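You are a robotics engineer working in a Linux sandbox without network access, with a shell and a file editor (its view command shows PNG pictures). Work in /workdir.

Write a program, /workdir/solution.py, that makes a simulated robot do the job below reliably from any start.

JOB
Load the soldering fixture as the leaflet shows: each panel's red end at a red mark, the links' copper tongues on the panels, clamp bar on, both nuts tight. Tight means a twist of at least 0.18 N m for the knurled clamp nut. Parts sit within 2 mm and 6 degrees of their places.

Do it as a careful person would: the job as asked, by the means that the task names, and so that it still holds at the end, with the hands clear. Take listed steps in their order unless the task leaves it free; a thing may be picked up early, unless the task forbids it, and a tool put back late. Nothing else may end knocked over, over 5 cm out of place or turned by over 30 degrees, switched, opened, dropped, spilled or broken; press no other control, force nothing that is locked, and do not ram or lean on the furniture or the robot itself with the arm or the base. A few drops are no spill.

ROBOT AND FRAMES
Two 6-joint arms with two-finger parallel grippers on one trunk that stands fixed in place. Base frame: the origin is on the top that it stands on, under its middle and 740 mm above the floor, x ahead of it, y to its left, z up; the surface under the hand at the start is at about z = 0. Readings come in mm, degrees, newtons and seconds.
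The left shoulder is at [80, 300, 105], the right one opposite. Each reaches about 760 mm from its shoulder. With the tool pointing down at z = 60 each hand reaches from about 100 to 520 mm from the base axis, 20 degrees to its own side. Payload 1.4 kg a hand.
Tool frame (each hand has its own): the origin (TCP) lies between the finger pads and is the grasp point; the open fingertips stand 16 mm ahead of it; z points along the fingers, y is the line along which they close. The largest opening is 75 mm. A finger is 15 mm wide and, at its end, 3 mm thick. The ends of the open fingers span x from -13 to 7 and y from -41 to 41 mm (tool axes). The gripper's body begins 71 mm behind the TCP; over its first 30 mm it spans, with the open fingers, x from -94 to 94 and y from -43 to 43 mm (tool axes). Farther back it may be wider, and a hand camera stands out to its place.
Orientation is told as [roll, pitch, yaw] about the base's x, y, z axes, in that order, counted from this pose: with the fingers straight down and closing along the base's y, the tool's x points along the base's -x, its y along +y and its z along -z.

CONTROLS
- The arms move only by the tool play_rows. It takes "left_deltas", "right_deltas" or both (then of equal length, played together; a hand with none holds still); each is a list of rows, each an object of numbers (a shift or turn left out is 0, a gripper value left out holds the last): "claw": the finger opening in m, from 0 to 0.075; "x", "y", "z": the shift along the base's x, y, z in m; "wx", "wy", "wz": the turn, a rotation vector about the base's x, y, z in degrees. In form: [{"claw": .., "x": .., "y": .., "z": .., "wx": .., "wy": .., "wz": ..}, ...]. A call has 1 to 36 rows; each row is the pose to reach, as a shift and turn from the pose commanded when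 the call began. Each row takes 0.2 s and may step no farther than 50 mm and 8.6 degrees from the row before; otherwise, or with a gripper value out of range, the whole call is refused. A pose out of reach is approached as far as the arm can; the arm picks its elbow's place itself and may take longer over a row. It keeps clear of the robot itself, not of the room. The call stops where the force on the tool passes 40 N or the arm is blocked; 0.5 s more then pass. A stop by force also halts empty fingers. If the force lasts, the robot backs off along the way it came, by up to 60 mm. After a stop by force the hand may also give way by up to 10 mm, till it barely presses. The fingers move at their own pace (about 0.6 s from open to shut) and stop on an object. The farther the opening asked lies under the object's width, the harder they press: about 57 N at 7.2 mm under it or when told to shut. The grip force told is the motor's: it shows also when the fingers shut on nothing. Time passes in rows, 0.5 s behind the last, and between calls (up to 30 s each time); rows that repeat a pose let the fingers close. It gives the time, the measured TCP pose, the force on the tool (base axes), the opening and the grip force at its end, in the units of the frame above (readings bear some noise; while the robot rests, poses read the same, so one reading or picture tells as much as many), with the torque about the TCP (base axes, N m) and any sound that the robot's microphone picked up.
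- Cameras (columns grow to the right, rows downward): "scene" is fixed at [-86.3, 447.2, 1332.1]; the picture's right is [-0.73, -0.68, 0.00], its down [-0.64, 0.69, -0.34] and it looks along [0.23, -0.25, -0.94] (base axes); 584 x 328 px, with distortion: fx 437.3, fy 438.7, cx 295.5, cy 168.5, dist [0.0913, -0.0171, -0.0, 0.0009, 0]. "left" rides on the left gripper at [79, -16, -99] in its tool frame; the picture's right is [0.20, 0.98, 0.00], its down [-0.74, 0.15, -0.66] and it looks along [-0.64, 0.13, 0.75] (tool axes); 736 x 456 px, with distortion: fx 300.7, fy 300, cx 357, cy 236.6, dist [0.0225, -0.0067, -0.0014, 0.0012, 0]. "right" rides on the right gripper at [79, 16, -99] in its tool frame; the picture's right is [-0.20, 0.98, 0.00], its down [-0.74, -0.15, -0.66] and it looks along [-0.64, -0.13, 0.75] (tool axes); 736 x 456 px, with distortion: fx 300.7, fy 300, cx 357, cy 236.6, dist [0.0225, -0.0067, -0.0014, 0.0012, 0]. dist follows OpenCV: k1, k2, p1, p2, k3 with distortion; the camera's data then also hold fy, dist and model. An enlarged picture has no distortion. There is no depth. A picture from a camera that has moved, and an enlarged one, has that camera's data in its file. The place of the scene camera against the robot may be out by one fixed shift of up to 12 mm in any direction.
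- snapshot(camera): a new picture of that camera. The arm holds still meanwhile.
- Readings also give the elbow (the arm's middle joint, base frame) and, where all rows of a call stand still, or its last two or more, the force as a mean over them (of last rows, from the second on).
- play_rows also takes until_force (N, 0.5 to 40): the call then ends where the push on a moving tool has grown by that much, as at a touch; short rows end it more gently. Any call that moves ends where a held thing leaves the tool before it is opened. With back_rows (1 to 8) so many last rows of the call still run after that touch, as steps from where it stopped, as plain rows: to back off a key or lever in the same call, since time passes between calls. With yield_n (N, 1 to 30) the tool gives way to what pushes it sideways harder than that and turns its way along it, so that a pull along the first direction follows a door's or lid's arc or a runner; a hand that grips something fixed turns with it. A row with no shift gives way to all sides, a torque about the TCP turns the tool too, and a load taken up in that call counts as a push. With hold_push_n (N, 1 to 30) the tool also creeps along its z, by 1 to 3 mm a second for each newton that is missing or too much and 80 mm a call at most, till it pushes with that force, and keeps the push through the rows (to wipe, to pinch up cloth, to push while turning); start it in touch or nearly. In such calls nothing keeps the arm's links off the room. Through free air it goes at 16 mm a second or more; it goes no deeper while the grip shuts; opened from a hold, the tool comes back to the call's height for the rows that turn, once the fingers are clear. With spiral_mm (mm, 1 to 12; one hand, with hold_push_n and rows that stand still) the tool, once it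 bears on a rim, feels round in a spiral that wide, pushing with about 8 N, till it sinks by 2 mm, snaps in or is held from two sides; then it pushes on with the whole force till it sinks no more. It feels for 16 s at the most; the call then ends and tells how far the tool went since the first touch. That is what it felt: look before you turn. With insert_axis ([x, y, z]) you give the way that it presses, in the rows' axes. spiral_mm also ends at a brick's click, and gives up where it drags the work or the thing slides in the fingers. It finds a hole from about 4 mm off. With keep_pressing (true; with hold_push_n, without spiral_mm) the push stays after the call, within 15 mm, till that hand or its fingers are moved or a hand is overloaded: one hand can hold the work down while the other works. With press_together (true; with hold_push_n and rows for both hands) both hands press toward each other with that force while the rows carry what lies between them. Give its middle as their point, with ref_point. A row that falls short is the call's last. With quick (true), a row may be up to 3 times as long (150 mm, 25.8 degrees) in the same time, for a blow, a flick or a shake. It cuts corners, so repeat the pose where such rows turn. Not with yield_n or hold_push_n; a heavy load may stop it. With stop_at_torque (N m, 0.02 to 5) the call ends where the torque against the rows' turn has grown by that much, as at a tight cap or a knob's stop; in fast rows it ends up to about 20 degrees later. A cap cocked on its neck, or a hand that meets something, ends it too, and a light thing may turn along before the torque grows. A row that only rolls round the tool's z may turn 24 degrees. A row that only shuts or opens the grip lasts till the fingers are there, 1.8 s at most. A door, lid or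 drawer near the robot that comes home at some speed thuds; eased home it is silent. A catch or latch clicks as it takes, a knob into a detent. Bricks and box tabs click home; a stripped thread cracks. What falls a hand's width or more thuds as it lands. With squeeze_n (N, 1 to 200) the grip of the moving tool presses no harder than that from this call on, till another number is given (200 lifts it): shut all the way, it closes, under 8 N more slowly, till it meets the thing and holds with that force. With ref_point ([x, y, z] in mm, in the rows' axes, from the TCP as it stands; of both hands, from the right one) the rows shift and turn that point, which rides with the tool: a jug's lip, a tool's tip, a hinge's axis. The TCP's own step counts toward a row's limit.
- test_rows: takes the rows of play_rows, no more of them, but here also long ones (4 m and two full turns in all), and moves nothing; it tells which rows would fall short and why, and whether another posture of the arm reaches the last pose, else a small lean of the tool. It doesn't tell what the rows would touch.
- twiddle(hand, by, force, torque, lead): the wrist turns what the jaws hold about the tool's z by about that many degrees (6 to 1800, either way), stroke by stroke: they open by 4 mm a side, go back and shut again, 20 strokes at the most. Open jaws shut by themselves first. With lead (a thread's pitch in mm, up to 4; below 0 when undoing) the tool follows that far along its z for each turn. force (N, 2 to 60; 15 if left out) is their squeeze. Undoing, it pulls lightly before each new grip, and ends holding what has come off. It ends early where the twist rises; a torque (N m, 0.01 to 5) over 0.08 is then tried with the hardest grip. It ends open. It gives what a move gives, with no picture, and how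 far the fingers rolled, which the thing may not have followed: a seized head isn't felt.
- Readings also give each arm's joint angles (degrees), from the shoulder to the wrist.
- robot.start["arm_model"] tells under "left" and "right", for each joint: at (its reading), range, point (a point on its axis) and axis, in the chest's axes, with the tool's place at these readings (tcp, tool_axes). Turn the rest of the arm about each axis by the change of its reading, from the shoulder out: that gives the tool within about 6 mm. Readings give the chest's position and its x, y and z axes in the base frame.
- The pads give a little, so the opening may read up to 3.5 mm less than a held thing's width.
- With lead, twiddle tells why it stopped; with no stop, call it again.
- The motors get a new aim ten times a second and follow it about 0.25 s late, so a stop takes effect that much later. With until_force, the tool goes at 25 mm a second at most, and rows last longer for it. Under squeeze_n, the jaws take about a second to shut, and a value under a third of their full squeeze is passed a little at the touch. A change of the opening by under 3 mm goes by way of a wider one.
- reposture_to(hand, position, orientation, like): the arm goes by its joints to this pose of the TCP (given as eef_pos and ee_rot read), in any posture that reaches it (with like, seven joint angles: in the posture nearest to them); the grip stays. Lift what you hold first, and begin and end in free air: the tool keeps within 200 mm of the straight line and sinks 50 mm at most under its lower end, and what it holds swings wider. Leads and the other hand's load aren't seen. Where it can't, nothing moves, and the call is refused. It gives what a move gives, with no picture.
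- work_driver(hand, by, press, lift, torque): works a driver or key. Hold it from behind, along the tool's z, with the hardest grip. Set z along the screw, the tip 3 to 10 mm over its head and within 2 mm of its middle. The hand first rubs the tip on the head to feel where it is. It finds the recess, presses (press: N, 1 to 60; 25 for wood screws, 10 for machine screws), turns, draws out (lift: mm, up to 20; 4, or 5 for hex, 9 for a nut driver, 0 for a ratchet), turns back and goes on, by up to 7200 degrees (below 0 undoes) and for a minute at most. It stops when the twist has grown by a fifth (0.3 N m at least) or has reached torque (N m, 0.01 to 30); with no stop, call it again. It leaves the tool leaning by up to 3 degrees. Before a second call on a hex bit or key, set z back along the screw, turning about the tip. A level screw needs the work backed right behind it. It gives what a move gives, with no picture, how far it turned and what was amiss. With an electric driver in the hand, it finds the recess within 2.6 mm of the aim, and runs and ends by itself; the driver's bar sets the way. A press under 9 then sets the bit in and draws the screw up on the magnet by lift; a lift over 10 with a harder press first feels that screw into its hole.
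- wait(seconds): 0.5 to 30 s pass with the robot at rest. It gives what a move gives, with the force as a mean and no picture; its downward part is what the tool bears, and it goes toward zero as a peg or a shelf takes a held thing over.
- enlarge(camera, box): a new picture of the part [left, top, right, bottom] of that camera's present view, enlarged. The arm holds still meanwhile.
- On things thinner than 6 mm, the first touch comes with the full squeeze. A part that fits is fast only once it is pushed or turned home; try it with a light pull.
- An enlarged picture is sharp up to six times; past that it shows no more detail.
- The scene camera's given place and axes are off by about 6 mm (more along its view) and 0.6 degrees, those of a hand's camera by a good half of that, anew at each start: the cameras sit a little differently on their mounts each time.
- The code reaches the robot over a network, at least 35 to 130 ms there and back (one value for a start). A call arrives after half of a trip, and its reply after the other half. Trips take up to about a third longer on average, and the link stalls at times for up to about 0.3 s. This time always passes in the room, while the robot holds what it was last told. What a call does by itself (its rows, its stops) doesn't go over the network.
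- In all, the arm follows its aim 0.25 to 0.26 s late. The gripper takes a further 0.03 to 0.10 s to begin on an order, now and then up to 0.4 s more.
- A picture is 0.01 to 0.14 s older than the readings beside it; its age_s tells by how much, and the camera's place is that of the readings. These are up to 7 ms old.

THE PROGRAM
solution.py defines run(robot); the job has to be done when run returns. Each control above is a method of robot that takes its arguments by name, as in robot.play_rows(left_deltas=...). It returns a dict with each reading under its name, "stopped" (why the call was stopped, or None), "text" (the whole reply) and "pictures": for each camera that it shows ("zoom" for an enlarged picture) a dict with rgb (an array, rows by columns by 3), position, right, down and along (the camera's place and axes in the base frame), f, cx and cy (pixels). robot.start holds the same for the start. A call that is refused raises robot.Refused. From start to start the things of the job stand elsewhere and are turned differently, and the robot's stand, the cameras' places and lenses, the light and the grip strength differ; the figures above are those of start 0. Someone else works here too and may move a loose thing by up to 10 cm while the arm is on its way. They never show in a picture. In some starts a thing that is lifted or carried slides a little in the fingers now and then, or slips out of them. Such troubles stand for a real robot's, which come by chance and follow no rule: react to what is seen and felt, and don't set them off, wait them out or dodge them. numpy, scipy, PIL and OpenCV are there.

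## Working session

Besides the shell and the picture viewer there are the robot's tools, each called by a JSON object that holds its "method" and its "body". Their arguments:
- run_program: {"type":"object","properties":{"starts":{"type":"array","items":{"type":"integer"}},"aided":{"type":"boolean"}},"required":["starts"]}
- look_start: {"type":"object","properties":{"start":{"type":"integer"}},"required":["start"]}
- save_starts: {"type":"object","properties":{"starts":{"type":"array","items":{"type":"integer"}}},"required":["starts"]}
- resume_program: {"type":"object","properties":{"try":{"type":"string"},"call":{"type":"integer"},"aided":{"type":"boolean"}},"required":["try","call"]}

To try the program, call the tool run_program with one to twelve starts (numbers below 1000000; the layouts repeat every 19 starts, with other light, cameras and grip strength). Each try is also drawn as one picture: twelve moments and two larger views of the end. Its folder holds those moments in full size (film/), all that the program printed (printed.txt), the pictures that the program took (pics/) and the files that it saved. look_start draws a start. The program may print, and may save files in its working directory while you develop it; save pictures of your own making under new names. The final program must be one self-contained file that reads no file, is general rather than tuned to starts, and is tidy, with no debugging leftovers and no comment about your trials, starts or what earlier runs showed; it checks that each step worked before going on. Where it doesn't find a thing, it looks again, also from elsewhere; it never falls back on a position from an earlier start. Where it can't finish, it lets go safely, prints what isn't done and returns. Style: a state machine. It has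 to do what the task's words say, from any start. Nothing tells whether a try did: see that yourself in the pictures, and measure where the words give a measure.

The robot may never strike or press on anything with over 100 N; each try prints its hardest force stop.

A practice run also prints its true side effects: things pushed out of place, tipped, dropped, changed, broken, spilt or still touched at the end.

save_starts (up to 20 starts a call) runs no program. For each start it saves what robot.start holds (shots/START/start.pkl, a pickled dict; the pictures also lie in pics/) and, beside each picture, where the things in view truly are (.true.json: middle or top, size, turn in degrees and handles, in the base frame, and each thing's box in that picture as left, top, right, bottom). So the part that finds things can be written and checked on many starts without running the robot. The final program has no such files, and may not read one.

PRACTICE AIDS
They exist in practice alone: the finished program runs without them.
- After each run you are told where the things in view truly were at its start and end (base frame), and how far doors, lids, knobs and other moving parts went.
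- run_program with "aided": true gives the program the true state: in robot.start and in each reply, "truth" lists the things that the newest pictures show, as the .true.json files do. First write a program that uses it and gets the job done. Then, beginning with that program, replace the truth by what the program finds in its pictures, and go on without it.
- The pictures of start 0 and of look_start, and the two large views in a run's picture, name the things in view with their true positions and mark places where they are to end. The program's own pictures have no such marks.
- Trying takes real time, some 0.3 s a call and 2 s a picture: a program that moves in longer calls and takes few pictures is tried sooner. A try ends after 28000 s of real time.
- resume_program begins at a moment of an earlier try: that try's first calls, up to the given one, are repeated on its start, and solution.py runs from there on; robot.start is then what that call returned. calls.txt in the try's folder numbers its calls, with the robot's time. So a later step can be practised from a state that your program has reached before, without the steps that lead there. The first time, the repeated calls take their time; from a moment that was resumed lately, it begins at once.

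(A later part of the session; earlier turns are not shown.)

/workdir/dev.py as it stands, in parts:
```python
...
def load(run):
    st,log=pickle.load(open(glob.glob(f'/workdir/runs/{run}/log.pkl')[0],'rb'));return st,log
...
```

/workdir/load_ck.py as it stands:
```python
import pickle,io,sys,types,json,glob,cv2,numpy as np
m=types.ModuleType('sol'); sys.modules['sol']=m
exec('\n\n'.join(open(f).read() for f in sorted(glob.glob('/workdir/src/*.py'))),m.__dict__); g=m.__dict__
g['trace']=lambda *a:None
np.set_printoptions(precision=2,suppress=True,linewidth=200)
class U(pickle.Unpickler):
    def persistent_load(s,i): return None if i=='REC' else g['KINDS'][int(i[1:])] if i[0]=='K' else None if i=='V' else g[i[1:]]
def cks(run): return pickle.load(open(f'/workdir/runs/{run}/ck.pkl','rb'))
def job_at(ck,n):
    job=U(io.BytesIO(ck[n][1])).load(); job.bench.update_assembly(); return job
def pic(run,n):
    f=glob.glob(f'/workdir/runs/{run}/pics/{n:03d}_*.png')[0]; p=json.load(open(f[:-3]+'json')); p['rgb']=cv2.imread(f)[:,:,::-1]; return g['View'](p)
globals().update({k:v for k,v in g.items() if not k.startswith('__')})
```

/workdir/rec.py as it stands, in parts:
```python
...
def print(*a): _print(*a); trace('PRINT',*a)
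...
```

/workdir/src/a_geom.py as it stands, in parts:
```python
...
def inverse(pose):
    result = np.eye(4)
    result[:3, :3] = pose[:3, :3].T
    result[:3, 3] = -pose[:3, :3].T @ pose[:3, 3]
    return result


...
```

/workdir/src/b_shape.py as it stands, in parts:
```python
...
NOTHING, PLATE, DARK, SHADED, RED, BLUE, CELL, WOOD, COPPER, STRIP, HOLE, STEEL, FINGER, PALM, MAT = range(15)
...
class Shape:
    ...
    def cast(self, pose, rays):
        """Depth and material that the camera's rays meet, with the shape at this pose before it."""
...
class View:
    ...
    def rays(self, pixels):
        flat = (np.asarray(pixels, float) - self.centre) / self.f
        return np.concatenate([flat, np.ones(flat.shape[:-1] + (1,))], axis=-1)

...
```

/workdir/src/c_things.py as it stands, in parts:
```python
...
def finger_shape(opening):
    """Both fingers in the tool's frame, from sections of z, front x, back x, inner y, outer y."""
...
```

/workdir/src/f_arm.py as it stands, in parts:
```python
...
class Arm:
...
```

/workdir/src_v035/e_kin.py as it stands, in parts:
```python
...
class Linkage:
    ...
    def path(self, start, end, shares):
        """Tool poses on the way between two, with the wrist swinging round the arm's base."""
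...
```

{"method": "run_program", "body": {"starts": [133,134,135,136,137,138,139,140,141,142,149,151]}}

```text
start 133: the program ran to its end; ended at 886 s after 758 calls; force stops 0; side effects: none; picture: runs/073_start133/film.png
truly, at the start (base frame, mm): red-tipped solar panel middle [200.0, 389.0, 17.0], turned -91.0 degrees; red-tipped solar panel middle [198.0, 297.0, 17.0], turned 89.0 degrees; red-tipped solar panel middle [262.0, 296.0, 17.0], turned -91.0 degrees; red-tipped solar panel middle [327.0, 341.0, 17.0], turned -91.0 degrees; tab link middle [104.0, -30.0, 11.0], turned -92.0 degrees; tab link middle [137.0, -188.0, 11.0], turned 110.0 degrees; tab link middle [289.0, -180.0, 15.0], turned -174.0 degrees; tab link middle [306.0, -321.0, 15.0], turned -95.0 degrees; clamp bar middle [394.0, 85.0, 6.0], turned 93.0 degrees; knurled clamp nut middle [369.0, -176.0, 12.0], turned 41.0 degrees; knurled clamp nut middle [352.0, -354.0, 12.0], turned 58.0 degrees; black parts tray middle [314.0, -268.0, 5.0], turned -95.0 degrees; panel rest middle [263.0, 342.0, 8.0], turned -91.0 degrees; leaflet middle [596.0, 60.0, 133.0], turned -90.0 degrees
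truly, at the end (base frame, mm): red-tipped solar panel middle [262.0, 118.0, 22.0], turned 180.0 degrees; red-tipped solar panel middle [262.0, 2.0, 22.0], turned -180.0 degrees; red-tipped solar panel middle [262.0, -56.0, 22.0], turned 0.0 degrees; red-tipped solar panel middle [262.0, 176.0, 22.0], turned 0.0 degrees; red-tipped solar panel middle [262.0, 60.0, 22.0], turned 0.0 degrees; tab link middle [297.0, 147.0, 23.0], turned -90.0 degrees; tab link middle [227.0, 89.0, 23.0], turned 90.0 degrees; tab link middle [297.0, 31.0, 23.0], turned -90.0 degrees; tab link middle [228.0, -27.0, 23.0], turned 90.0 degrees; clamp bar middle [262.0, 60.0, 29.0], turned 90.0 degrees; knurled clamp nut middle [262.0, 218.0, 43.0], turned 67.0 degrees; knurled clamp nut middle [262.0, -98.0, 43.0], turned 7.0 degrees; panel rest middle [263.0, 342.0, 8.0], turned -91.0 degrees; black parts tray middle [314.0, -268.0, 5.0], turned -95.0 degrees
The fixture is loaded and both nuts are tight.

start 134: the program ran to its end; ended at 991 s after 851 calls; force stops 0; side effects: none; picture: runs/073_start134/film.png
truly, at the start (base frame, mm): red-tipped solar panel middle [304.0, 208.0, 17.0], turned -116.0 degrees; red-tipped solar panel middle [264.0, 125.0, 17.0], turned 64.0 degrees; red-tipped solar panel middle [361.0, 180.0, 17.0], turned 64.0 degrees; red-tipped solar panel middle [321.0, 97.0, 17.0], turned -116.0 degrees; red-tipped solar panel middle [399.0, 110.0, 17.0], turned -116.0 degrees; tab link middle [147.0, -410.0, 11.0], turned -25.0 degrees; tab link middle [182.0, -554.0, 11.0], turned 24.0 degrees; tab link middle [245.0, -376.0, 12.0], turned -178.0 degrees; tab link middle [298.0, -609.0, 15.0], turned 135.0 degrees; clamp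 bar middle [390.0, -213.0, 6.0], turned -86.0 degrees; knurled clamp nut middle [374.0, -476.0, 12.0], turned -72.0 degrees; knurled clamp nut middle [365.0, -590.0, 12.0], turned -99.0 degrees; leaflet middle [569.0, -253.0, 133.0], turned -95.0 degrees; panel rest middle [341.0, 138.0, 8.0], turned -116.0 degrees; black parts tray middle [316.0, -542.0, 5.0], turned -99.0 degrees
truly, at the end (base frame, mm): red-tipped solar panel middle [262.0, -132.0, 22.0], turned -180.0 degrees; red-tipped solar panel middle [262.0, -190.0, 22.0], turned 0.0 degrees; red-tipped solar panel middle [262.0, -74.0, 22.0], turned 0.0 degrees; red-tipped solar panel middle [262.0, -248.0, 22.0], turned -180.0 degrees; red-tipped solar panel middle [262.0, -306.0, 22.0], turned 0.0 degrees; tab link middle [228.0, -161.0, 23.0], turned 90.0 degrees; tab link middle [228.0, -277.0, 23.0], turned 90.0 degrees; tab link middle [297.0, -103.0, 23.0], turned -90.0 degrees; tab link middle [297.0, -219.0, 23.0], turned -90.0 degrees; clamp bar middle [263.0, -190.0, 29.0], turned -90.0 degrees; knurled clamp nut middle [262.0, -348.0, 43.0], turned -31.0 degrees; knurled clamp nut middle [262.0, -32.0, 43.0], turned -73.0 degrees; black parts tray middle [316.0, -542.0, 5.0], turned -99.0 degrees; panel rest middle [341.0, 138.0, 8.0], turned -116.0 degrees; leaflet middle [569.0, -253.0, 133.0], turned -95.0 degrees
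Setback with the link between panels 4 and 5: the part does not go into its place.
The fixture is loaded and both nuts are tight.

start 135: the program ran to its end; ended at 865 s after 820 calls; force stops 0; side effects: none; picture: runs/073_start135/film.png
truly, at the start (base frame, mm): red-tipped solar panel middle [136.0, 186.0, 17.0], turned -103.0 degrees; red-tipped solar panel middle [115.0, 97.0, 17.0], turned 77.0 degrees; red-tipped solar panel middle [198.0, 172.0, 17.0], turned 77.0 degrees; red-tipped solar panel middle [177.0, 82.0, 17.0], turned -103.0 degrees; red-tipped solar panel middle [250.0, 113.0, 17.0], turned -103.0 degrees; tab link middle [178.0, -498.0, 15.0], turned -141.0 degrees; tab link middle [140.0, -581.0, 15.0], turned -112.0 degrees; tab link middle [269.0, -498.0, 15.0], turned -117.0 degrees; tab link middle [213.0, -587.0, 15.0], turned 82.0 degrees; clamp bar middle [359.0, -120.0, 6.0], turned -88.0 degrees; knurled clamp nut middle [455.0, -442.0, 8.0], turned -168.0 degrees; knurled clamp nut middle [260.0, -652.0, 12.0], turned -76.0 degrees; leaflet middle [559.0, -170.0, 133.0], turned -82.0 degrees; panel rest middle [188.0, 127.0, 8.0], turned -103.0 degrees; black parts tray middle [213.0, -554.0, 5.0], turned -112.0 degrees
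truly, at the end (base frame, mm): red-tipped solar panel middle [262.0, -132.0, 22.0], turned 180.0 degrees; red-tipped solar panel middle [262.0, -306.0, 22.0], turned 0.0 degrees; red-tipped solar panel middle [262.0, -190.0, 22.0], turned 0.0 degrees; red-tipped solar panel middle [262.0, -248.0, 22.0], turned 180.0 degrees; red-tipped solar panel middle [262.0, -74.0, 22.0], turned 0.0 degrees; tab link middle [228.0, -161.0, 23.0], turned 90.0 degrees; tab link middle [228.0, -277.0, 23.0], turned 90.0 degrees; tab link middle [296.0, -103.0, 23.0], turned -90.0 degrees; tab link middle [296.0, -219.0, 23.0], turned -90.0 degrees; clamp bar middle [263.0, -191.0, 29.0], turned -90.0 degrees; knurled clamp nut middle [262.0, -32.0, 43.0], turned 127.0 degrees; knurled clamp nut middle [262.0, -348.0, 43.0], turned -106.0 degrees; black parts tray middle [213.0, -554.0, 5.0], turned -112.0 degrees; panel rest middle [188.0, 127.0, 8.0], turned -103.0 degrees; leaflet middle [559.0, -170.0, 133.0], turned -82.0 degrees
The fixture is loaded and both nuts are tight.

start 136: the program ran to its end; ended at 821 s after 807 calls; force stops 0; side effects: none; picture: runs/073_start136/film.png
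truly, at the start (base frame, mm): red-tipped solar panel middle [135.0, 119.0, 17.0], turned -73.0 degrees; red-tipped solar panel middle [163.0, 31.0, 17.0], turned 107.0 degrees; red-tipped solar panel middle [196.0, 138.0, 17.0], turned 107.0 degrees; red-tipped solar panel middle [224.0, 50.0, 17.0], turned -73.0 degrees; red-tipped solar panel middle [271.0, 113.0, 17.0], turned -73.0 degrees; tab link middle [165.0, -367.0, 11.0], turned 27.0 degrees; tab link middle [151.0, -534.0, 11.0], turned -88.0 degrees; tab link middle [295.0, -462.0, 15.0], turned -90.0 degrees; tab link middle [287.0, -589.0, 15.0], turned -175.0 degrees; clamp bar middle [379.0, -169.0, 6.0], turned 88.0 degrees; knurled clamp nut middle [365.0, -433.0, 12.0], turned 103.0 degrees; knurled clamp nut middle [361.0, -523.0, 12.0], turned -23.0 degrees; leaflet middle [581.0, -210.0, 133.0], turned -94.0 degrees; black parts tray middle [297.0, -515.0, 5.0], turned -90.0 degrees; panel rest middle [210.0, 94.0, 8.0], turned -73.0 degrees
truly, at the end (base frame, mm): red-tipped solar panel middle [262.0, -248.0, 22.0], turned 180.0 degrees; red-tipped solar panel middle [262.0, -306.0, 22.0], turned 0.0 degrees; red-tipped solar panel middle [262.0, -190.0, 22.0], turned 0.0 degrees; red-tipped solar panel middle [262.0, -132.0, 22.0], turned 179.0 degrees; red-tipped solar panel middle [262.0, -74.0, 22.0], turned 0.0 degrees; tab link middle [228.0, -277.0, 23.0], turned 90.0 degrees; tab link middle [228.0, -161.0, 23.0], turned 90.0 degrees; tab link middle [297.0, -219.0, 23.0], turned -90.0 degrees; tab link middle [297.0, -103.0, 23.0], turned -90.0 degrees; clamp bar middle [263.0, -191.0, 29.0], turned 90.0 degrees; knurled clamp nut middle [262.0, -32.0, 43.0], turned 112.0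 degrees; knurled clamp nut middle [262.0, -348.0, 43.0], turned -70.0 degrees; black parts tray middle [297.0, -515.0, 5.0], turned -90.0 degrees; panel rest middle [210.0, 94.0, 8.0], turned -73.0 degrees; leaflet middle [581.0, -210.0, 133.0], turned -94.0 degrees
The fixture is loaded and both nuts are tight.

start 137: the program ran to its end; ended at 898 s after 724 calls; force stops 0; side effects: none; picture: runs/073_start137/film.png
truly, at the start (base frame, mm): red-tipped solar panel middle [304.0, 369.0, 17.0], turned -106.0 degrees; red-tipped solar panel middle [279.0, 281.0, 17.0], turned 74.0 degrees; red-tipped solar panel middle [366.0, 352.0, 17.0], turned 74.0 degrees; red-tipped solar panel middle [340.0, 263.0, 17.0], turned -106.0 degrees; red-tipped solar panel middle [414.0, 290.0, 17.0], turned -106.0 degrees; tab link middle [215.0, -342.0, 15.0], turned 67.0 degrees; tab link middle [172.0, -453.0, 11.0], turned 54.0 degrees; tab link middle [265.0, -289.0, 15.0], turned -79.0 degrees; tab link middle [293.0, -437.0, 15.0], turned -173.0 degrees; clamp bar middle [438.0, -122.0, 6.0], turned 93.0 degrees; knurled clamp nut middle [347.0, -311.0, 12.0], turned 155.0 degrees; knurled clamp nut middle [397.0, -397.0, 10.0], turned 118.0 degrees; panel rest middle [353.0, 308.0, 8.0], turned -106.0 degrees; black parts tray middle [277.0, -341.0, 5.0], turned -79.0 degrees; leaflet middle [586.0, -20.0, 133.0], turned -91.0 degrees
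truly, at the end (base frame, mm): red-tipped solar panel middle [262.0, -106.0, 22.0], turned 0.0 degrees; red-tipped solar panel middle [262.0, 10.0, 22.0], turned 0.0 degrees; red-tipped solar panel middle [262.0, 68.0, 22.0], turned 180.0 degrees; red-tipped solar panel middle [262.0, 126.0, 22.0], turned 0.0 degrees; red-tipped solar panel middle [262.0, -48.0, 22.0], turned 180.0 degrees; tab link middle [228.0, 39.0, 23.0], turned 90.0 degrees; tab link middle [296.0, 97.0, 23.0], turned -90.0 degrees; tab link middle [228.0, -77.0, 23.0], turned 90.0 degrees; tab link middle [296.0, -19.0, 23.0], turned -90.0 degrees; clamp bar middle [262.0, 9.0, 29.0], turned 90.0 degrees; knurled clamp nut middle [262.0, -148.0, 43.0], turned 151.0 degrees; knurled clamp nut middle [262.0, 168.0, 43.0], turned 63.0 degrees; black parts tray middle [277.0, -341.0, 5.0], turned -79.0 degrees; panel rest middle [353.0, 308.0, 8.0], turned -106.0 degrees
The fixture is loaded and both nuts are tight.

start 138: the program ran to its end; ended at 1066 s after 913 calls; force stops 0; side effects: none; picture: runs/073_start138/film.png
truly, at the start (base frame, mm): red-tipped solar panel middle [250.0, 310.0, 17.0], turned -102.0 degrees; red-tipped solar panel middle [232.0, 220.0, 17.0], turned 78.0 degrees; red-tipped solar panel middle [313.0, 297.0, 17.0], turned 78.0 degrees; red-tipped solar panel middle [295.0, 207.0, 17.0], turned -102.0 degrees; red-tipped solar panel middle [367.0, 239.0, 17.0], turned -102.0 degrees; tab link middle [163.0, -348.0, 16.0], turned 13.0 degrees; tab link middle [162.0, -465.0, 11.0], turned 120.0 degrees; tab link middle [246.0, -369.0, 15.0], turned -77.0 degrees; tab link middle [270.0, -472.0, 15.0], turned -77.0 degrees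; clamp bar middle [366.0, -56.0, 6.0], turned -83.0 degrees; knurled clamp nut middle [320.0, -307.0, 12.0], turned 164.0 degrees; knurled clamp nut middle [498.0, -381.0, 8.0], turned 45.0 degrees; panel rest middle [304.0, 252.0, 8.0], turned -102.0 degrees; black parts tray middle [260.0, -420.0, 5.0], turned -77.0 degrees; leaflet middle [578.0, -43.0, 133.0], turned -94.0 degrees
truly, at the end (base frame, mm): red-tipped solar panel middle [262.0, -90.0, 22.0], turned 0.0 degrees; red-tipped solar panel middle [262.0, -206.0, 22.0], turned 0.0 degrees; red-tipped solar panel middle [262.0, -32.0, 22.0], turned -180.0 degrees; red-tipped solar panel middle [262.0, 26.0, 22.0], turned 0.0 degrees; red-tipped solar panel middle [262.0, -148.0, 22.0], turned 180.0 degrees; tab link middle [227.0, -177.0, 23.0], turned 90.0 degrees; tab link middle [296.0, -3.0, 23.0], turned -90.0 degrees; tab link middle [297.0, -119.0, 23.0], turned -90.0 degrees; tab link middle [228.0, -61.0, 23.0], turned 90.0 degrees; clamp bar middle [263.0, -91.0, 29.0], turned -90.0 degrees; knurled clamp nut middle [262.0, -248.0, 43.0], turned 41.0 degrees; knurled clamp nut middle [262.0, 68.0, 43.0], turned 10.0 degrees; black parts tray middle [288.0, -418.0, 5.0], turned -72.0 degrees; panel rest middle [304.0, 252.0, 8.0], turned -102.0 degrees
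The fixture is loaded and both nuts are tight.

start 139: the program ran to its end; ended at 829 s after 849 calls; force stops 0; side effects: none; picture: runs/073_start139/film.png
truly, at the start (base frame, mm): red-tipped solar panel middle [81.0, 550.0, 17.0], turned -52.0 degrees; red-tipped solar panel middle [137.0, 477.0, 17.0], turned 128.0 degrees; red-tipped solar panel middle [131.0, 589.0, 17.0], turned 128.0 degrees; red-tipped solar panel middle [187.0, 516.0, 17.0], turned -52.0 degrees; red-tipped solar panel middle [210.0, 591.0, 17.0], turned -52.0 degrees; tab link middle [183.0, -114.0, 15.0], turned 90.0 degrees; tab link middle [169.0, -206.0, 15.0], turned -85.0 degrees; tab link middle [214.0, 9.0, 11.0], turned 7.0 degrees; tab link middle [224.0, -202.0, 15.0], turned -85.0 degrees; clamp bar middle [352.0, 237.0, 6.0], turned -95.0 degrees; knurled clamp nut middle [283.0, -131.0, 12.0], turned -49.0 degrees; knurled clamp nut middle [380.0, -141.0, 8.0], turned 17.0 degrees; leaflet middle [559.0, 92.0, 133.0], turned -85.0 degrees; black parts tray middle [222.0, -149.0, 5.0], turned -85.0 degrees; panel rest middle [159.0, 552.0, 8.0], turned -52.0 degrees
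truly, at the end (base frame, mm): red-tipped solar panel middle [262.0, 152.0, 22.0], turned 180.0 degrees; red-tipped solar panel middle [262.0, 94.0, 22.0], turned 0.0 degrees; red-tipped solar panel middle [262.0, 326.0, 22.0], turned 0.0 degrees; red-tipped solar panel middle [262.0, 268.0, 22.0], turned 180.0 degrees; red-tipped solar panel middle [262.0, 210.0, 22.0], turned 0.0 degrees; tab link middle [228.0, 239.0, 23.0], turned 90.0 degrees; tab link middle [297.0, 297.0, 23.0], turned -91.0 degrees; tab link middle [296.0, 181.0, 23.0], turned -90.0 degrees; tab link middle [227.0, 123.0, 23.0], turned 90.0 degrees; clamp bar middle [262.0, 211.0, 29.0], turned -90.0 degrees; knurled clamp nut middle [262.0, 368.0, 43.0], turned -118.0 degrees; knurled clamp nut middle [262.0, 52.0, 43.0], turned -45.0 degrees; panel rest middle [159.0, 552.0, 8.0], turned -52.0 degrees; black parts tray middle [222.0, -149.0, 5.0], turned -85.0 degrees
Setback with the link between panels 2 and 3: the part is not where it was.
The fixture is loaded and both nuts are tight.

start 140: the program ran to its end; ended at 596 s after 376 calls; force stops 0; side effects: none; picture: runs/073_start140/film.png
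truly, at the start (base frame, mm): red-tipped solar panel middle [187.0, 237.0, 17.0], turned -78.0 degrees; red-tipped solar panel middle [206.0, 147.0, 17.0], turned 102.0 degrees; red-tipped solar panel middle [250.0, 250.0, 17.0], turned 102.0 degrees; red-tipped solar panel middle [269.0, 160.0, 17.0], turned -78.0 degrees; red-tipped solar panel middle [322.0, 218.0, 17.0], turned -78.0 degrees; tab link middle [228.0, -411.0, 15.0], turned -65.0 degrees; tab link middle [153.0, -540.0, 11.0], turned -34.0 degrees; tab link middle [293.0, -316.0, 15.0], turned 137.0 degrees; tab link middle [290.0, -454.0, 15.0], turned -88.0 degrees; clamp bar middle [368.0, -95.0, 6.0], turned -89.0 degrees; knurled clamp nut middle [451.0, -470.0, 8.0], turned 179.0 degrees; knurled clamp nut middle [334.0, -471.0, 12.0], turned -103.0 degrees; black parts tray middle [291.0, -401.0, 5.0], turned -88.0 degrees; panel rest middle [259.0, 205.0, 8.0], turned -78.0 degrees
truly, at the end (base frame, mm): red-tipped solar panel middle [262.0, -148.0, 22.0], turned 180.0 degrees; red-tipped solar panel middle [262.0, -206.0, 22.0], turned 0.0 degrees; red-tipped solar panel middle [262.0, -32.0, 22.0], turned 180.0 degrees; red-tipped solar panel middle [262.0, 26.0, 22.0], turned 0.0 degrees; red-tipped solar panel middle [262.0, -90.0, 22.0], turned 0.0 degrees; tab link middle [297.0, -119.0, 23.0], turned -90.0 degrees; tab link middle [296.0, -3.0, 23.0], turned -90.0 degrees; tab link middle [227.0, -61.0, 23.0], turned 90.0 degrees; clamp bar middle [368.0, -95.0, 6.0], turned -89.0 degrees; knurled clamp nut middle [451.0, -470.0, 8.0], turned 179.0 degrees; knurled clamp nut middle [334.0, -471.0, 12.0], turned -103.0 degrees; black parts tray middle [291.0, -401.0, 5.0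], turned -88.0 degrees; panel rest middle [259.0, 205.0, 8.0], turned -78.0 degrees; leaflet middle [542.0, -143.0, 133.0], turned -87.0 degrees
A link was not found.
A link was not found.
A link was not found.
Not done: link between panels 4 and 5, clamp bar, nut beside panel 1, nut beside panel 5.

start 141: the program ran to its end; ended at 802 s after 681 calls; force stops 0; side effects: none; picture: runs/073_start141/film.png
truly, at the start (base frame, mm): red-tipped solar panel middle [119.0, 128.0, 17.0], turned -86.0 degrees; red-tipped solar panel middle [125.0, 36.0, 17.0], turned 94.0 degrees; red-tipped solar panel middle [183.0, 133.0, 17.0], turned 94.0 degrees; red-tipped solar panel middle [189.0, 41.0, 17.0], turned -86.0 degrees; red-tipped solar panel middle [250.0, 91.0, 17.0], turned -86.0 degrees; tab link middle [153.0, -440.0, 15.0], turned -87.0 degrees; tab link middle [332.0, -650.0, 11.0], turned 162.0 degrees; tab link middle [202.0, -457.0, 15.0], turned -72.0 degrees; tab link middle [214.0, -542.0, 15.0], turned -87.0 degrees; clamp bar middle [372.0, -149.0, 6.0], turned -94.0 degrees; knurled clamp nut middle [297.0, -468.0, 12.0], turned 126.0 degrees; knurled clamp nut middle [403.0, -515.0, 8.0], turned -14.0 degrees; leaflet middle [555.0, -147.0, 133.0], turned -79.0 degrees; black parts tray middle [214.0, -489.0, 5.0], turned -87.0 degrees; panel rest middle [186.0, 87.0, 8.0], turned -86.0 degrees
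truly, at the end (base frame, mm): red-tipped solar panel middle [262.0, -74.0, 22.0], turned 0.0 degrees; red-tipped solar panel middle [262.0, -306.0, 22.0], turned 0.0 degrees; red-tipped solar panel middle [262.0, -190.0, 22.0], turned 0.0 degrees; red-tipped solar panel middle [262.0, -132.0, 22.0], turned 180.0 degrees; red-tipped solar panel middle [262.0, -248.0, 22.0], turned 180.0 degrees; tab link middle [228.0, -161.0, 23.0], turned 90.0 degrees; tab link middle [297.0, -103.0, 23.0], turned -90.0 degrees; tab link middle [228.0, -277.0, 23.0], turned 90.0 degrees; tab link middle [297.0, -219.0, 23.0], turned -90.0 degrees; clamp bar middle [263.0, -191.0, 29.0], turned -90.0 degrees; knurled clamp nut middle [262.0, -32.0, 43.0], turned -119.0 degrees; knurled clamp nut middle [262.0, -348.0, 43.0], turned 35.0 degrees; black parts tray middle [214.0, -489.0, 5.0], turned -87.0 degrees; panel rest middle [186.0, 87.0, 8.0], turned -86.0 degrees
The fixture is loaded and both nuts are tight.

start 142: the program ran to its end; ended at 939 s after 874 calls; force stops 0; side effects: none; picture: runs/073_start142/film.png
truly, at the start (base frame, mm): red-tipped solar panel middle [273.0, 257.0, 17.0], turned -91.0 degrees; red-tipped solar panel middle [272.0, 165.0, 17.0], turned 89.0 degrees; red-tipped solar panel middle [337.0, 257.0, 17.0], turned 89.0 degrees; red-tipped solar panel middle [336.0, 165.0, 17.0], turned -91.0 degrees; red-tipped solar panel middle [401.0, 210.0, 17.0], turned -91.0 degrees; tab link middle [177.0, -347.0, 15.0], turned -94.0 degrees; tab link middle [169.0, -452.0, 15.0], turned -94.0 degrees; tab link middle [283.0, -337.0, 15.0], turned -9.0 degrees; tab link middle [204.0, -501.0, 16.0], turned 86.0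 degrees; clamp bar middle [368.0, -188.0, 6.0], turned 90.0 degrees; knurled clamp nut middle [377.0, -415.0, 8.0], turned 28.0 degrees; knurled clamp nut middle [303.0, -510.0, 12.0], turned -5.0 degrees; panel rest middle [337.0, 211.0, 8.0], turned -91.0 degrees; leaflet middle [540.0, -123.0, 133.0], turned -93.0 degrees; black parts tray middle [230.0, -404.0, 5.0], turned -94.0 degrees
truly, at the end (base frame, mm): red-tipped solar panel middle [262.0, 26.0, 22.0], turned 0.0 degrees; red-tipped solar panel middle [262.0, -206.0, 22.0], turned 0.0 degrees; red-tipped solar panel middle [262.0, -90.0, 22.0], turned 0.0 degrees; red-tipped solar panel middle [262.0, -148.0, 22.0], turned 180.0 degrees; red-tipped solar panel middle [262.0, -32.0, 22.0], turned 180.0 degrees; tab link middle [297.0, -3.0, 23.0], turned -90.0 degrees; tab link middle [228.0, -61.0, 23.0], turned 90.0 degrees; tab link middle [297.0, -119.0, 23.0], turned -90.0 degrees; tab link middle [227.0, -177.0, 23.0], turned 91.0 degrees; clamp bar middle [262.0, -90.0, 29.0], turned 90.0 degrees; knurled clamp nut middle [262.0, -248.0, 43.0], turned -88.0 degrees; knurled clamp nut middle [262.0, 68.0, 43.0], turned 168.0 degrees; black parts tray middle [232.0, -408.0, 5.0], turned -94.0 degrees; panel rest middle [337.0, 211.0, 8.0], turned -91.0 degrees
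The fixture is loaded and both nuts are tight.

start 149: the program ran to its end; ended at 1085 s after 993 calls; force stops 0; side effects: none; picture: runs/073_start149/film.png
truly, at the start (base frame, mm): red-tipped solar panel middle [227.0, 239.0, 17.0], turned -118.0 degrees; red-tipped solar panel middle [183.0, 158.0, 17.0], turned 62.0 degrees; red-tipped solar panel middle [284.0, 209.0, 17.0], turned 62.0 degrees; red-tipped solar panel middle [240.0, 128.0, 17.0], turned -118.0 degrees; tab link middle [146.0, -439.0, 16.0], turned -90.0 degrees; tab link middle [149.0, -585.0, 15.0], turned -90.0 degrees; tab link middle [208.0, -472.0, 15.0], turned 31.0 degrees; tab link middle [244.0, -593.0, 15.0], turned 26.0 degrees; clamp bar middle [414.0, -186.0, 6.0], turned 102.0 degrees; knurled clamp nut middle [404.0, -436.0, 8.0], turned 158.0 degrees; knurled clamp nut middle [349.0, -431.0, 8.0], turned -50.0 degrees; panel rest middle [262.0, 168.0, 8.0], turned -118.0 degrees; leaflet middle [596.0, -190.0, 133.0], turned -90.0 degrees; black parts tray middle [207.0, -532.0, 5.0], turned -90.0 degrees
truly, at the end (base frame, mm): red-tipped solar panel middle [262.0, -132.0, 22.0], turned -180.0 degrees; red-tipped solar panel middle [262.0, -306.0, 22.0], turned 0.0 degrees; red-tipped solar panel middle [262.0, -190.0, 22.0], turned 0.0 degrees; red-tipped solar panel middle [262.0, -248.0, 22.0], turned -180.0 degrees; red-tipped solar panel middle [262.0, -74.0, 22.0], turned 0.0 degrees; tab link middle [228.0, -277.0, 23.0], turned 90.0 degrees; tab link middle [227.0, -161.0, 23.0], turned 90.0 degrees; tab link middle [296.0, -103.0, 23.0], turned -90.0 degrees; tab link middle [296.0, -219.0, 23.0], turned -90.0 degrees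; clamp bar middle [263.0, -190.0, 29.0], turned 90.0 degrees; knurled clamp nut middle [262.0, -348.0, 43.0], turned 19.0 degrees; knurled clamp nut middle [262.0, -32.0, 43.0], turned -27.0 degrees; black parts tray middle [205.0, -525.0, 5.0], turned -90.0 degrees; panel rest middle [262.0, 168.0, 8.0], turned -118.0 degrees
The fixture is loaded and both nuts are tight.

start 151: the program ran to its end; ended at 936 s after 676 calls; force stops 0; side effects: none; picture: runs/073_start151/film.png
truly, at the start (base frame, mm): red-tipped solar panel middle [263.0, 354.0, 17.0], turned -64.0 degrees; red-tipped solar panel middle [303.0, 272.0, 17.0], turned 116.0 degrees; red-tipped solar panel middle [320.0, 383.0, 17.0], turned 116.0 degrees; red-tipped solar panel middle [361.0, 300.0, 17.0], turned -64.0 degrees; red-tipped solar panel middle [398.0, 370.0, 17.0], turned -64.0 degrees; tab link middle [248.0, -243.0, 15.0], turned -104.0 degrees; tab link middle [223.0, -346.0, 15.0], turned -104.0 degrees; tab link middle [302.0, -257.0, 15.0], turned -104.0 degrees; tab link middle [292.0, -380.0, 15.0], turned 16.0 degrees; clamp bar middle [424.0, 27.0, 6.0], turned -95.0 degrees; knurled clamp nut middle [449.0, -236.0, 8.0], turned 103.0 degrees; knurled clamp nut middle [359.0, -385.0, 12.0], turned 88.0 degrees; panel rest middle [340.0, 341.0, 8.0], turned -64.0 degrees; black parts tray middle [291.0, -309.0, 5.0], turned -104.0 degrees; leaflet middle [589.0, -10.0, 133.0], turned -92.0 degrees
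truly, at the end (base frame, mm): red-tipped solar panel middle [262.0, 10.0, 22.0], turned 0.0 degrees; red-tipped solar panel middle [262.0, -48.0, 22.0], turned 179.0 degrees; red-tipped solar panel middle [262.0, 68.0, 22.0], turned -180.0 degrees; red-tipped solar panel middle [262.0, 126.0, 22.0], turned 0.0 degrees; red-tipped solar panel middle [262.0, -106.0, 22.0], turned 0.0 degrees; tab link middle [227.0, -77.0, 23.0], turned 90.0 degrees; tab link middle [296.0, -19.0, 23.0], turned -90.0 degrees; tab link middle [296.0, 97.0, 23.0], turned -90.0 degrees; tab link middle [228.0, 39.0, 23.0], turned 90.0 degrees; clamp bar middle [262.0, 9.0, 29.0], turned -90.0 degrees; knurled clamp nut middle [262.0, 168.0, 43.0], turned -50.0 degrees; knurled clamp nut middle [262.0, -148.0, 43.0], turned -171.0 degrees; panel rest middle [340.0, 341.0, 8.0], turned -64.0 degrees; black parts tray middle [291.0, -309.0, 5.0], turned -104.0 degrees
The fixture is loaded and both nuts are tight.
```

View /workdir/runs/073_start140/film.png

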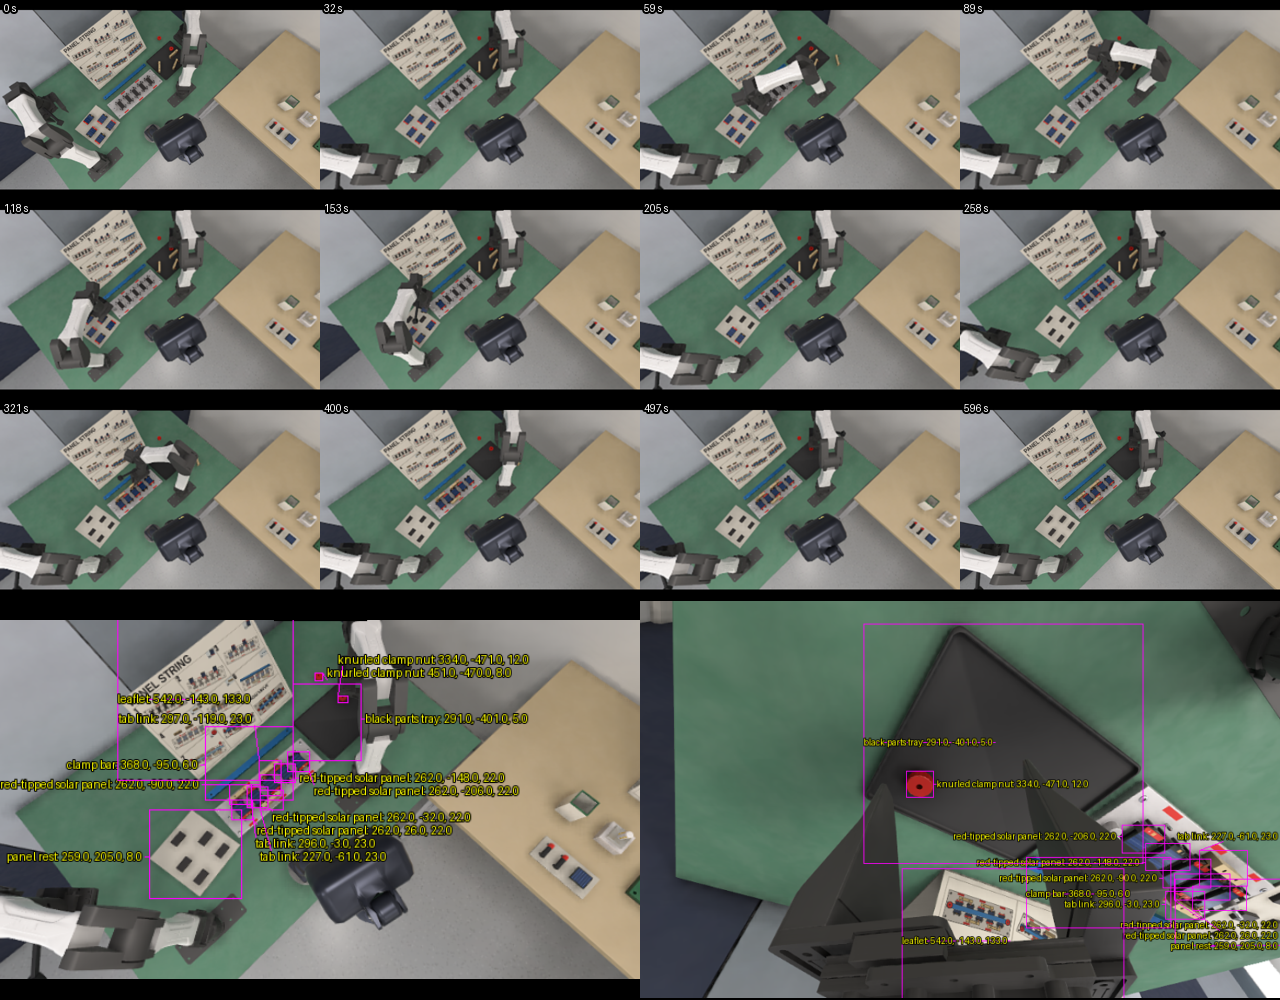

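```bash
cd /workdir && ls runs/073_start140/pics/*.png | xargs -n1 basename | sort -n | grep -v zoom | sed 's/.png//' | tr '\n' ' '; ls runs/073_start140/film; grep -n "def lookout" -A10 src/f_arm.py | cut -d- -f2-;  grep -n "def park" -A8 src/f_arm.py | cut -d- -f2-; grep -n "def room" -A14 src/f_arm.py | cut -d- -f2-
```

```text
000_left 000_right 000_scene 002_left 005_right 008_left 011_left 014_left 016_left 020_right 023_right 025_right 028_right 030_right 034_right 038_left 041_left 043_left 047_right 050_right 053_right 055_right 058_right 062_left 068_left 094_left 128_right 157_left 186_left 213_right 217_right 248_right 281_right 310_right 312_right 316_right 319_left 321_left 323_left 327_right 329_right 331_right 333_right 335_right 339_left 341_left 343_left 346_left 348_left 352_right 354_right 356_right 359_right 363_left 366_left 369_left 374_right 376_right 378_right 381_right 383_right 386_right 388_right 390_right 393_left 395_left 397_left 401_right 403_right 405_right 407_right 409_right 412_left 414_left 417_left 00_0s.png
01_32s.png
02_59s.png
03_89s.png
04_118s.png
05_153s.png
06_205s.png
07_258s.png
08_321s.png
09_400s.png
10_497s.png
11_596s.png
90.0):
        """A high pose to look from; swing and roll count away from the other arm."""
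        return (shift(*self.linkage.base[:2]) @ turn(z=swing * self.outward) @ shift(radius, 0, 135)
                @ turn(z=roll * self.outward) @ TOOL_DOWN)

    def park(self):
        if length(difference(self.lookout(45), self.pose)) > 25:
            self.travel(self.lookout(45), ROAMING_HEIGHT)

    def settle(self, goal, tolerance):
        """Corrects what friction leaves over, until the readings say that the goal is reached."""
206:    def park(self):
        if length(difference(self.lookout(45), self.pose)) > 25:
            self.travel(self.lookout(45), ROAMING_HEIGHT)

    def settle(self, goal, tolerance):
        """Corrects what friction leaves over, until the readings say that the goal is reached."""
        for _ in range(3):
            error = difference(goal, self.pose)
            if max(length(error[:2]), abs(error[2]) / 1.5, length(error[3:]) / 1.5) < tolerance:
77:    def room(self, pose):
        """How many mm the camera and the wrist have to spare from the arms' bases and the camera pole."""
        base = self.linkage.base[:2]
        posts = np.array([base, base * (1, -1), (0, 0)])
        gaps = np.linalg.norm(self.extent(pose)[:, None] - posts, axis=2)
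        return float((gaps - ((85, 110, 75), (128, 140, 95))).min())

    def can_reach(self, pose):
        return self.margin(pose) > 2 and self.room(pose) > 0

    def meets_body(self, pose, opening):
        """Close to the trunk, asks the robot itself whether the hand can get there with its fingers so far open."""
        if pose[0, 3] > CLEAR_OF_TRUNK and self.room(pose) > 30:
            return False
        start, end = self.read_pose, self.as_read(shift(z=-2) @ pose)
```

```bash
cd /workdir && python3 - <<'P'
import cv2,numpy as np,glob,json
ims=[]
for f in sorted(glob.glob('runs/073_start140/pics/*_right.png')):
    p=json.load(open(f[:-3]+'json')); d=np.array([153,-540,11])-p['position']; c=np.array([d@p[k] for k in('right','down','along')]); u=c[:2]/c[2]*p['f']+(p['cx'],p['cy'])
    if c[2]>0 and -20<u[0]<756 and -20<u[1]<476:
        n=f.split('/')[-1][:3]; print(n,u.round(),round(np.linalg.norm(d)),end=' | ')
        if int(n)<360:
            im=cv2.imread(f); cv2.circle(im,tuple(u.astype(int)),60,(255,0,255),1); im=cv2.resize(im,(490,304)); cv2.putText(im,n,(4,20),0,0.7,(0,255,255),2); ims.append(im)
ims=ims[:12]; ims+=[ims[0]*0]*(-len(ims)%3)
cv2.imwrite('view/m.png',np.vstack([np.hstack(ims[i:i+3]) for i in range(0,len(ims),3)]))
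P
```

```text
000 [292.  32.] 215 | 030 [155. 268.] 387 | 047 [210. 121.] 260 | 055 [302. 166.] 257 | 217 [ 78. 288.] 347 | 248 [228. 312.] 276 | 281 [224. 281.] 293 | 312 [155. 269.] 386 | 327 [210. 123.] 260 | 333 [300. 168.] 257 | 352 [151. 268.] 386 | 354 [151. 350.] 543 | 356 [205. 125.] 262 | 374 [300. 167.] 257 | 381 [278. 337.] 445 | 383 [247. 121.] 252 | 388 [154. 268.] 386 | 401 [211. 123.] 261 | 407 [300. 168.] 256 | 
```

View /workdir/view/m.png

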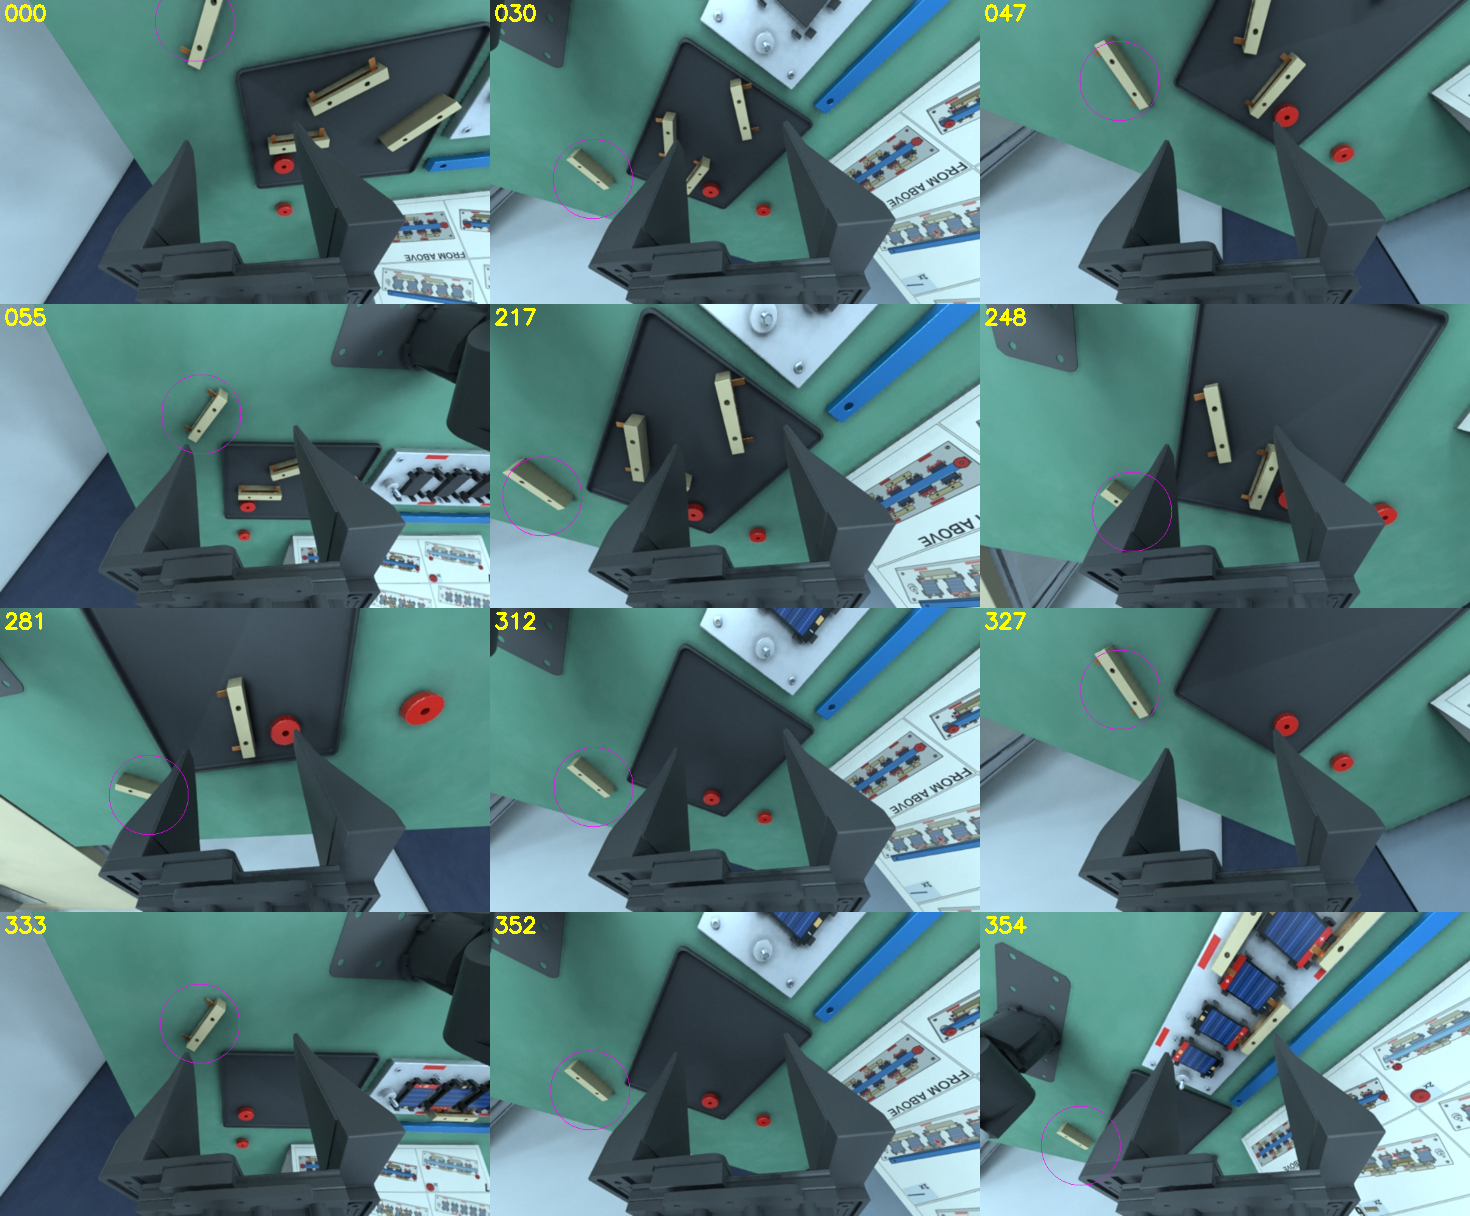

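```bash
cd /workdir && cat > t_cast.py <<'P'
from load_ck import *
import re,os
seen={}
for d in sorted(glob.glob('runs/*_start*')):
    s=int(d.split('start')[1])
    if os.path.exists(d+'/pics/000_left.png') and os.path.exists(d+'/pics/002_left.png'): seen[s]=d
st=pickle.load(open('runs/071_start113/start.pkl','rb'))
class R: start=st
masks={}
for side in('left','right'):
    a=Arm(R,side,st,None); px=np.moveaxis(np.mgrid[0:736:4,0:456:4],0,-1).reshape(-1,2)
    mat=finger_shape(75.).cast(inverse(a.mount),a.lens.rays(px))[1].reshape(184,114)
    masks[side]=[px[cv2.erode((mat==k).astype(np.uint8),np.ones((5,5),np.uint8)).ravel()>0] for k in (FINGER,PALM)]
out=[]
for s,d in seen.items():
    for side in('left','right'):
        rs=[]
        for f in sorted(glob.glob(d+f'/pics/*_{side}.png'))[:8]:
            im=cv2.imread(f)[:,:,::-1].astype(float); px=masks[side][0]; c=im[px[:,1],px[:,0]].mean(axis=0); rs.append(np.r_[c[0]/c[1],c[2]/c[1],c[1]])
        rs=np.array(rs); out.append((s,side=='right',*rs[0],*rs.mean(axis=0),*rs.std(axis=0)))
o=np.array(out); np.set_printoptions(precision=3)
print(len(o)); print('start pic',np.percentile(o[:,2:5],[0,5,50,95,100],axis=0).T); print('mean',np.percentile(o[:,5:8],[0,5,50,95,100],axis=0).T); print('within',o[:,8:].mean(axis=0))
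print(o[np.argsort(o[:,5])[:6],:8]); print(o[np.argsort(-o[:,5])[:3],:8]); print(o[np.argsort(o[:,5]/o[:,6])[:5],:8])
P
python3 t_cast.py
```

```text
224
start pic [[ 0.785  0.905  0.965  1.04   1.131]
 [ 0.876  0.908  0.962  1.021  1.077]
 [40.555 47.286 59.018 71.799 77.279]]
mean [[ 0.777  0.905  0.958  1.015  1.093]
 [ 0.876  0.915  0.968  1.029  1.085]
 [44.279 48.903 57.329 69.172 84.107]]
within [0.013 0.008 5.347]
[[140.      1.      0.785   1.077  61.466   0.777   1.085  60.883]
 [ 40.      0.      0.862   1.056  71.432   0.865   1.063  62.247]
 [111.      1.      0.919   1.003  67.994   0.866   1.004  70.676]
 [ 95.      1.      0.885   1.036  58.43    0.883   1.042  56.431]
 [ 38.      1.      0.906   0.976  61.288   0.893   0.969  56.182]
 [ 69.      1.      0.914   0.984  58.162   0.895   0.989  55.46 ]]
[[35.     1.     1.131  0.886 58.948  1.093  0.896 59.659]
 [48.     1.     1.087  0.911 58.039  1.054  0.915 59.766]
 [37.     0.     1.056  0.884 73.1    1.052  0.895 71.077]]
[[140.      1.      0.785   1.077  61.466   0.777   1.085  60.883]
 [ 40.      0.      0.862   1.056  71.432   0.865   1.063  62.247]
 [ 95.      1.      0.885   1.036  58.43    0.883   1.042  56.431]
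 [ 76.      0.      0.913   1.051  46.259   0.908   1.065  48.608]
 [ 86.      0.      0.875   1.042  59.877   0.896   1.051  61.149]]
```

```bash
cd /workdir && sed -i '/^out=\[\]/,$d' t_cast.py && cat >> t_cast.py <<'P'
out=[]
for s,d in seen.items():
    for side in('left','right'):
        fs=sorted(glob.glob(d+f'/pics/*_{side}.png'))[:8]
        if len(fs)<5: continue
        px=masks[side][0]; im=cv2.imread(fs[1])[:,:,::-1].astype(float); c=im[px[:,1],px[:,0]].mean(axis=0)
        m=[]
        for f in fs[1:]:
            im=cv2.GaussianBlur(cv2.imread(f),(0,0),2)[::6,::6,::-1].reshape(-1,3).astype(float); k=(im[:,1]>1.15*im[:,0]*c[1]/c[0])&(im[:,1]>1.05*im[:,2]*c[1]/c[2]); m.append(im[k])
        m=np.vstack(m); out.append((s,c[0]/c[1],c[2]/c[1],np.median(m[:,0]/m[:,1]),np.median(m[:,2]/m[:,1])))
o=np.array(out); np.set_printoptions(precision=3); ref=np.median(o[:,1:3],axis=0); print(ref)
for a in (0,.5,.7,.85,1):
    v=o[:,3:]*(ref/o[:,1:3])**a; print(a,v.mean(axis=0),v.std(axis=0)/v.mean(axis=0),v.min(axis=0),v.max(axis=0))
P
python3 t_cast.py; grep -n "def fit_mount" -A10 src/f_arm.py | cut -d- -f2-; grep -n "View(" src/*.py
```

```text
[0.96  0.968]
0 [0.711 0.846] [0.037 0.034] [0.579 0.776] [0.808 0.93 ]
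0.5 [0.712 0.846] [0.021 0.018] [0.643 0.812] [0.762 0.889]
0.7 [0.712 0.845] [0.017 0.013] [0.671 0.819] [0.747 0.873]
0.85 [0.712 0.845] [0.015 0.011] [0.691 0.822] [0.751 0.868]
1 [0.712 0.845] [0.015 0.012] [0.693 0.823] [0.755 0.874]
230:    def fit_mount(self, view):
        """Finds how the camera sits on the gripper from the open fingers' outline."""
        fit = Fit(view, finger_shape(FULL_OPENING), inverse(self.given_mount), (4, 4, 4, 0.2, 0.2, 0.2),
                  reaches=(36, 20, 12, 8, 4, 3), spacing=4)
        if fit.share < 0.8:
            return False
        self.mount = inverse(fit.pose)
        return True
src/f_arm.py:33:        self.lens = View(robot.start["pictures"][side])
src/f_arm.py:222:            view = View(self.call("snapshot", camera=self.side)["pictures"][self.side])
src/f_arm.py:225:            view = View(self.call("enlarge", camera=self.side, box=area)["pictures"]["zoom"])
```

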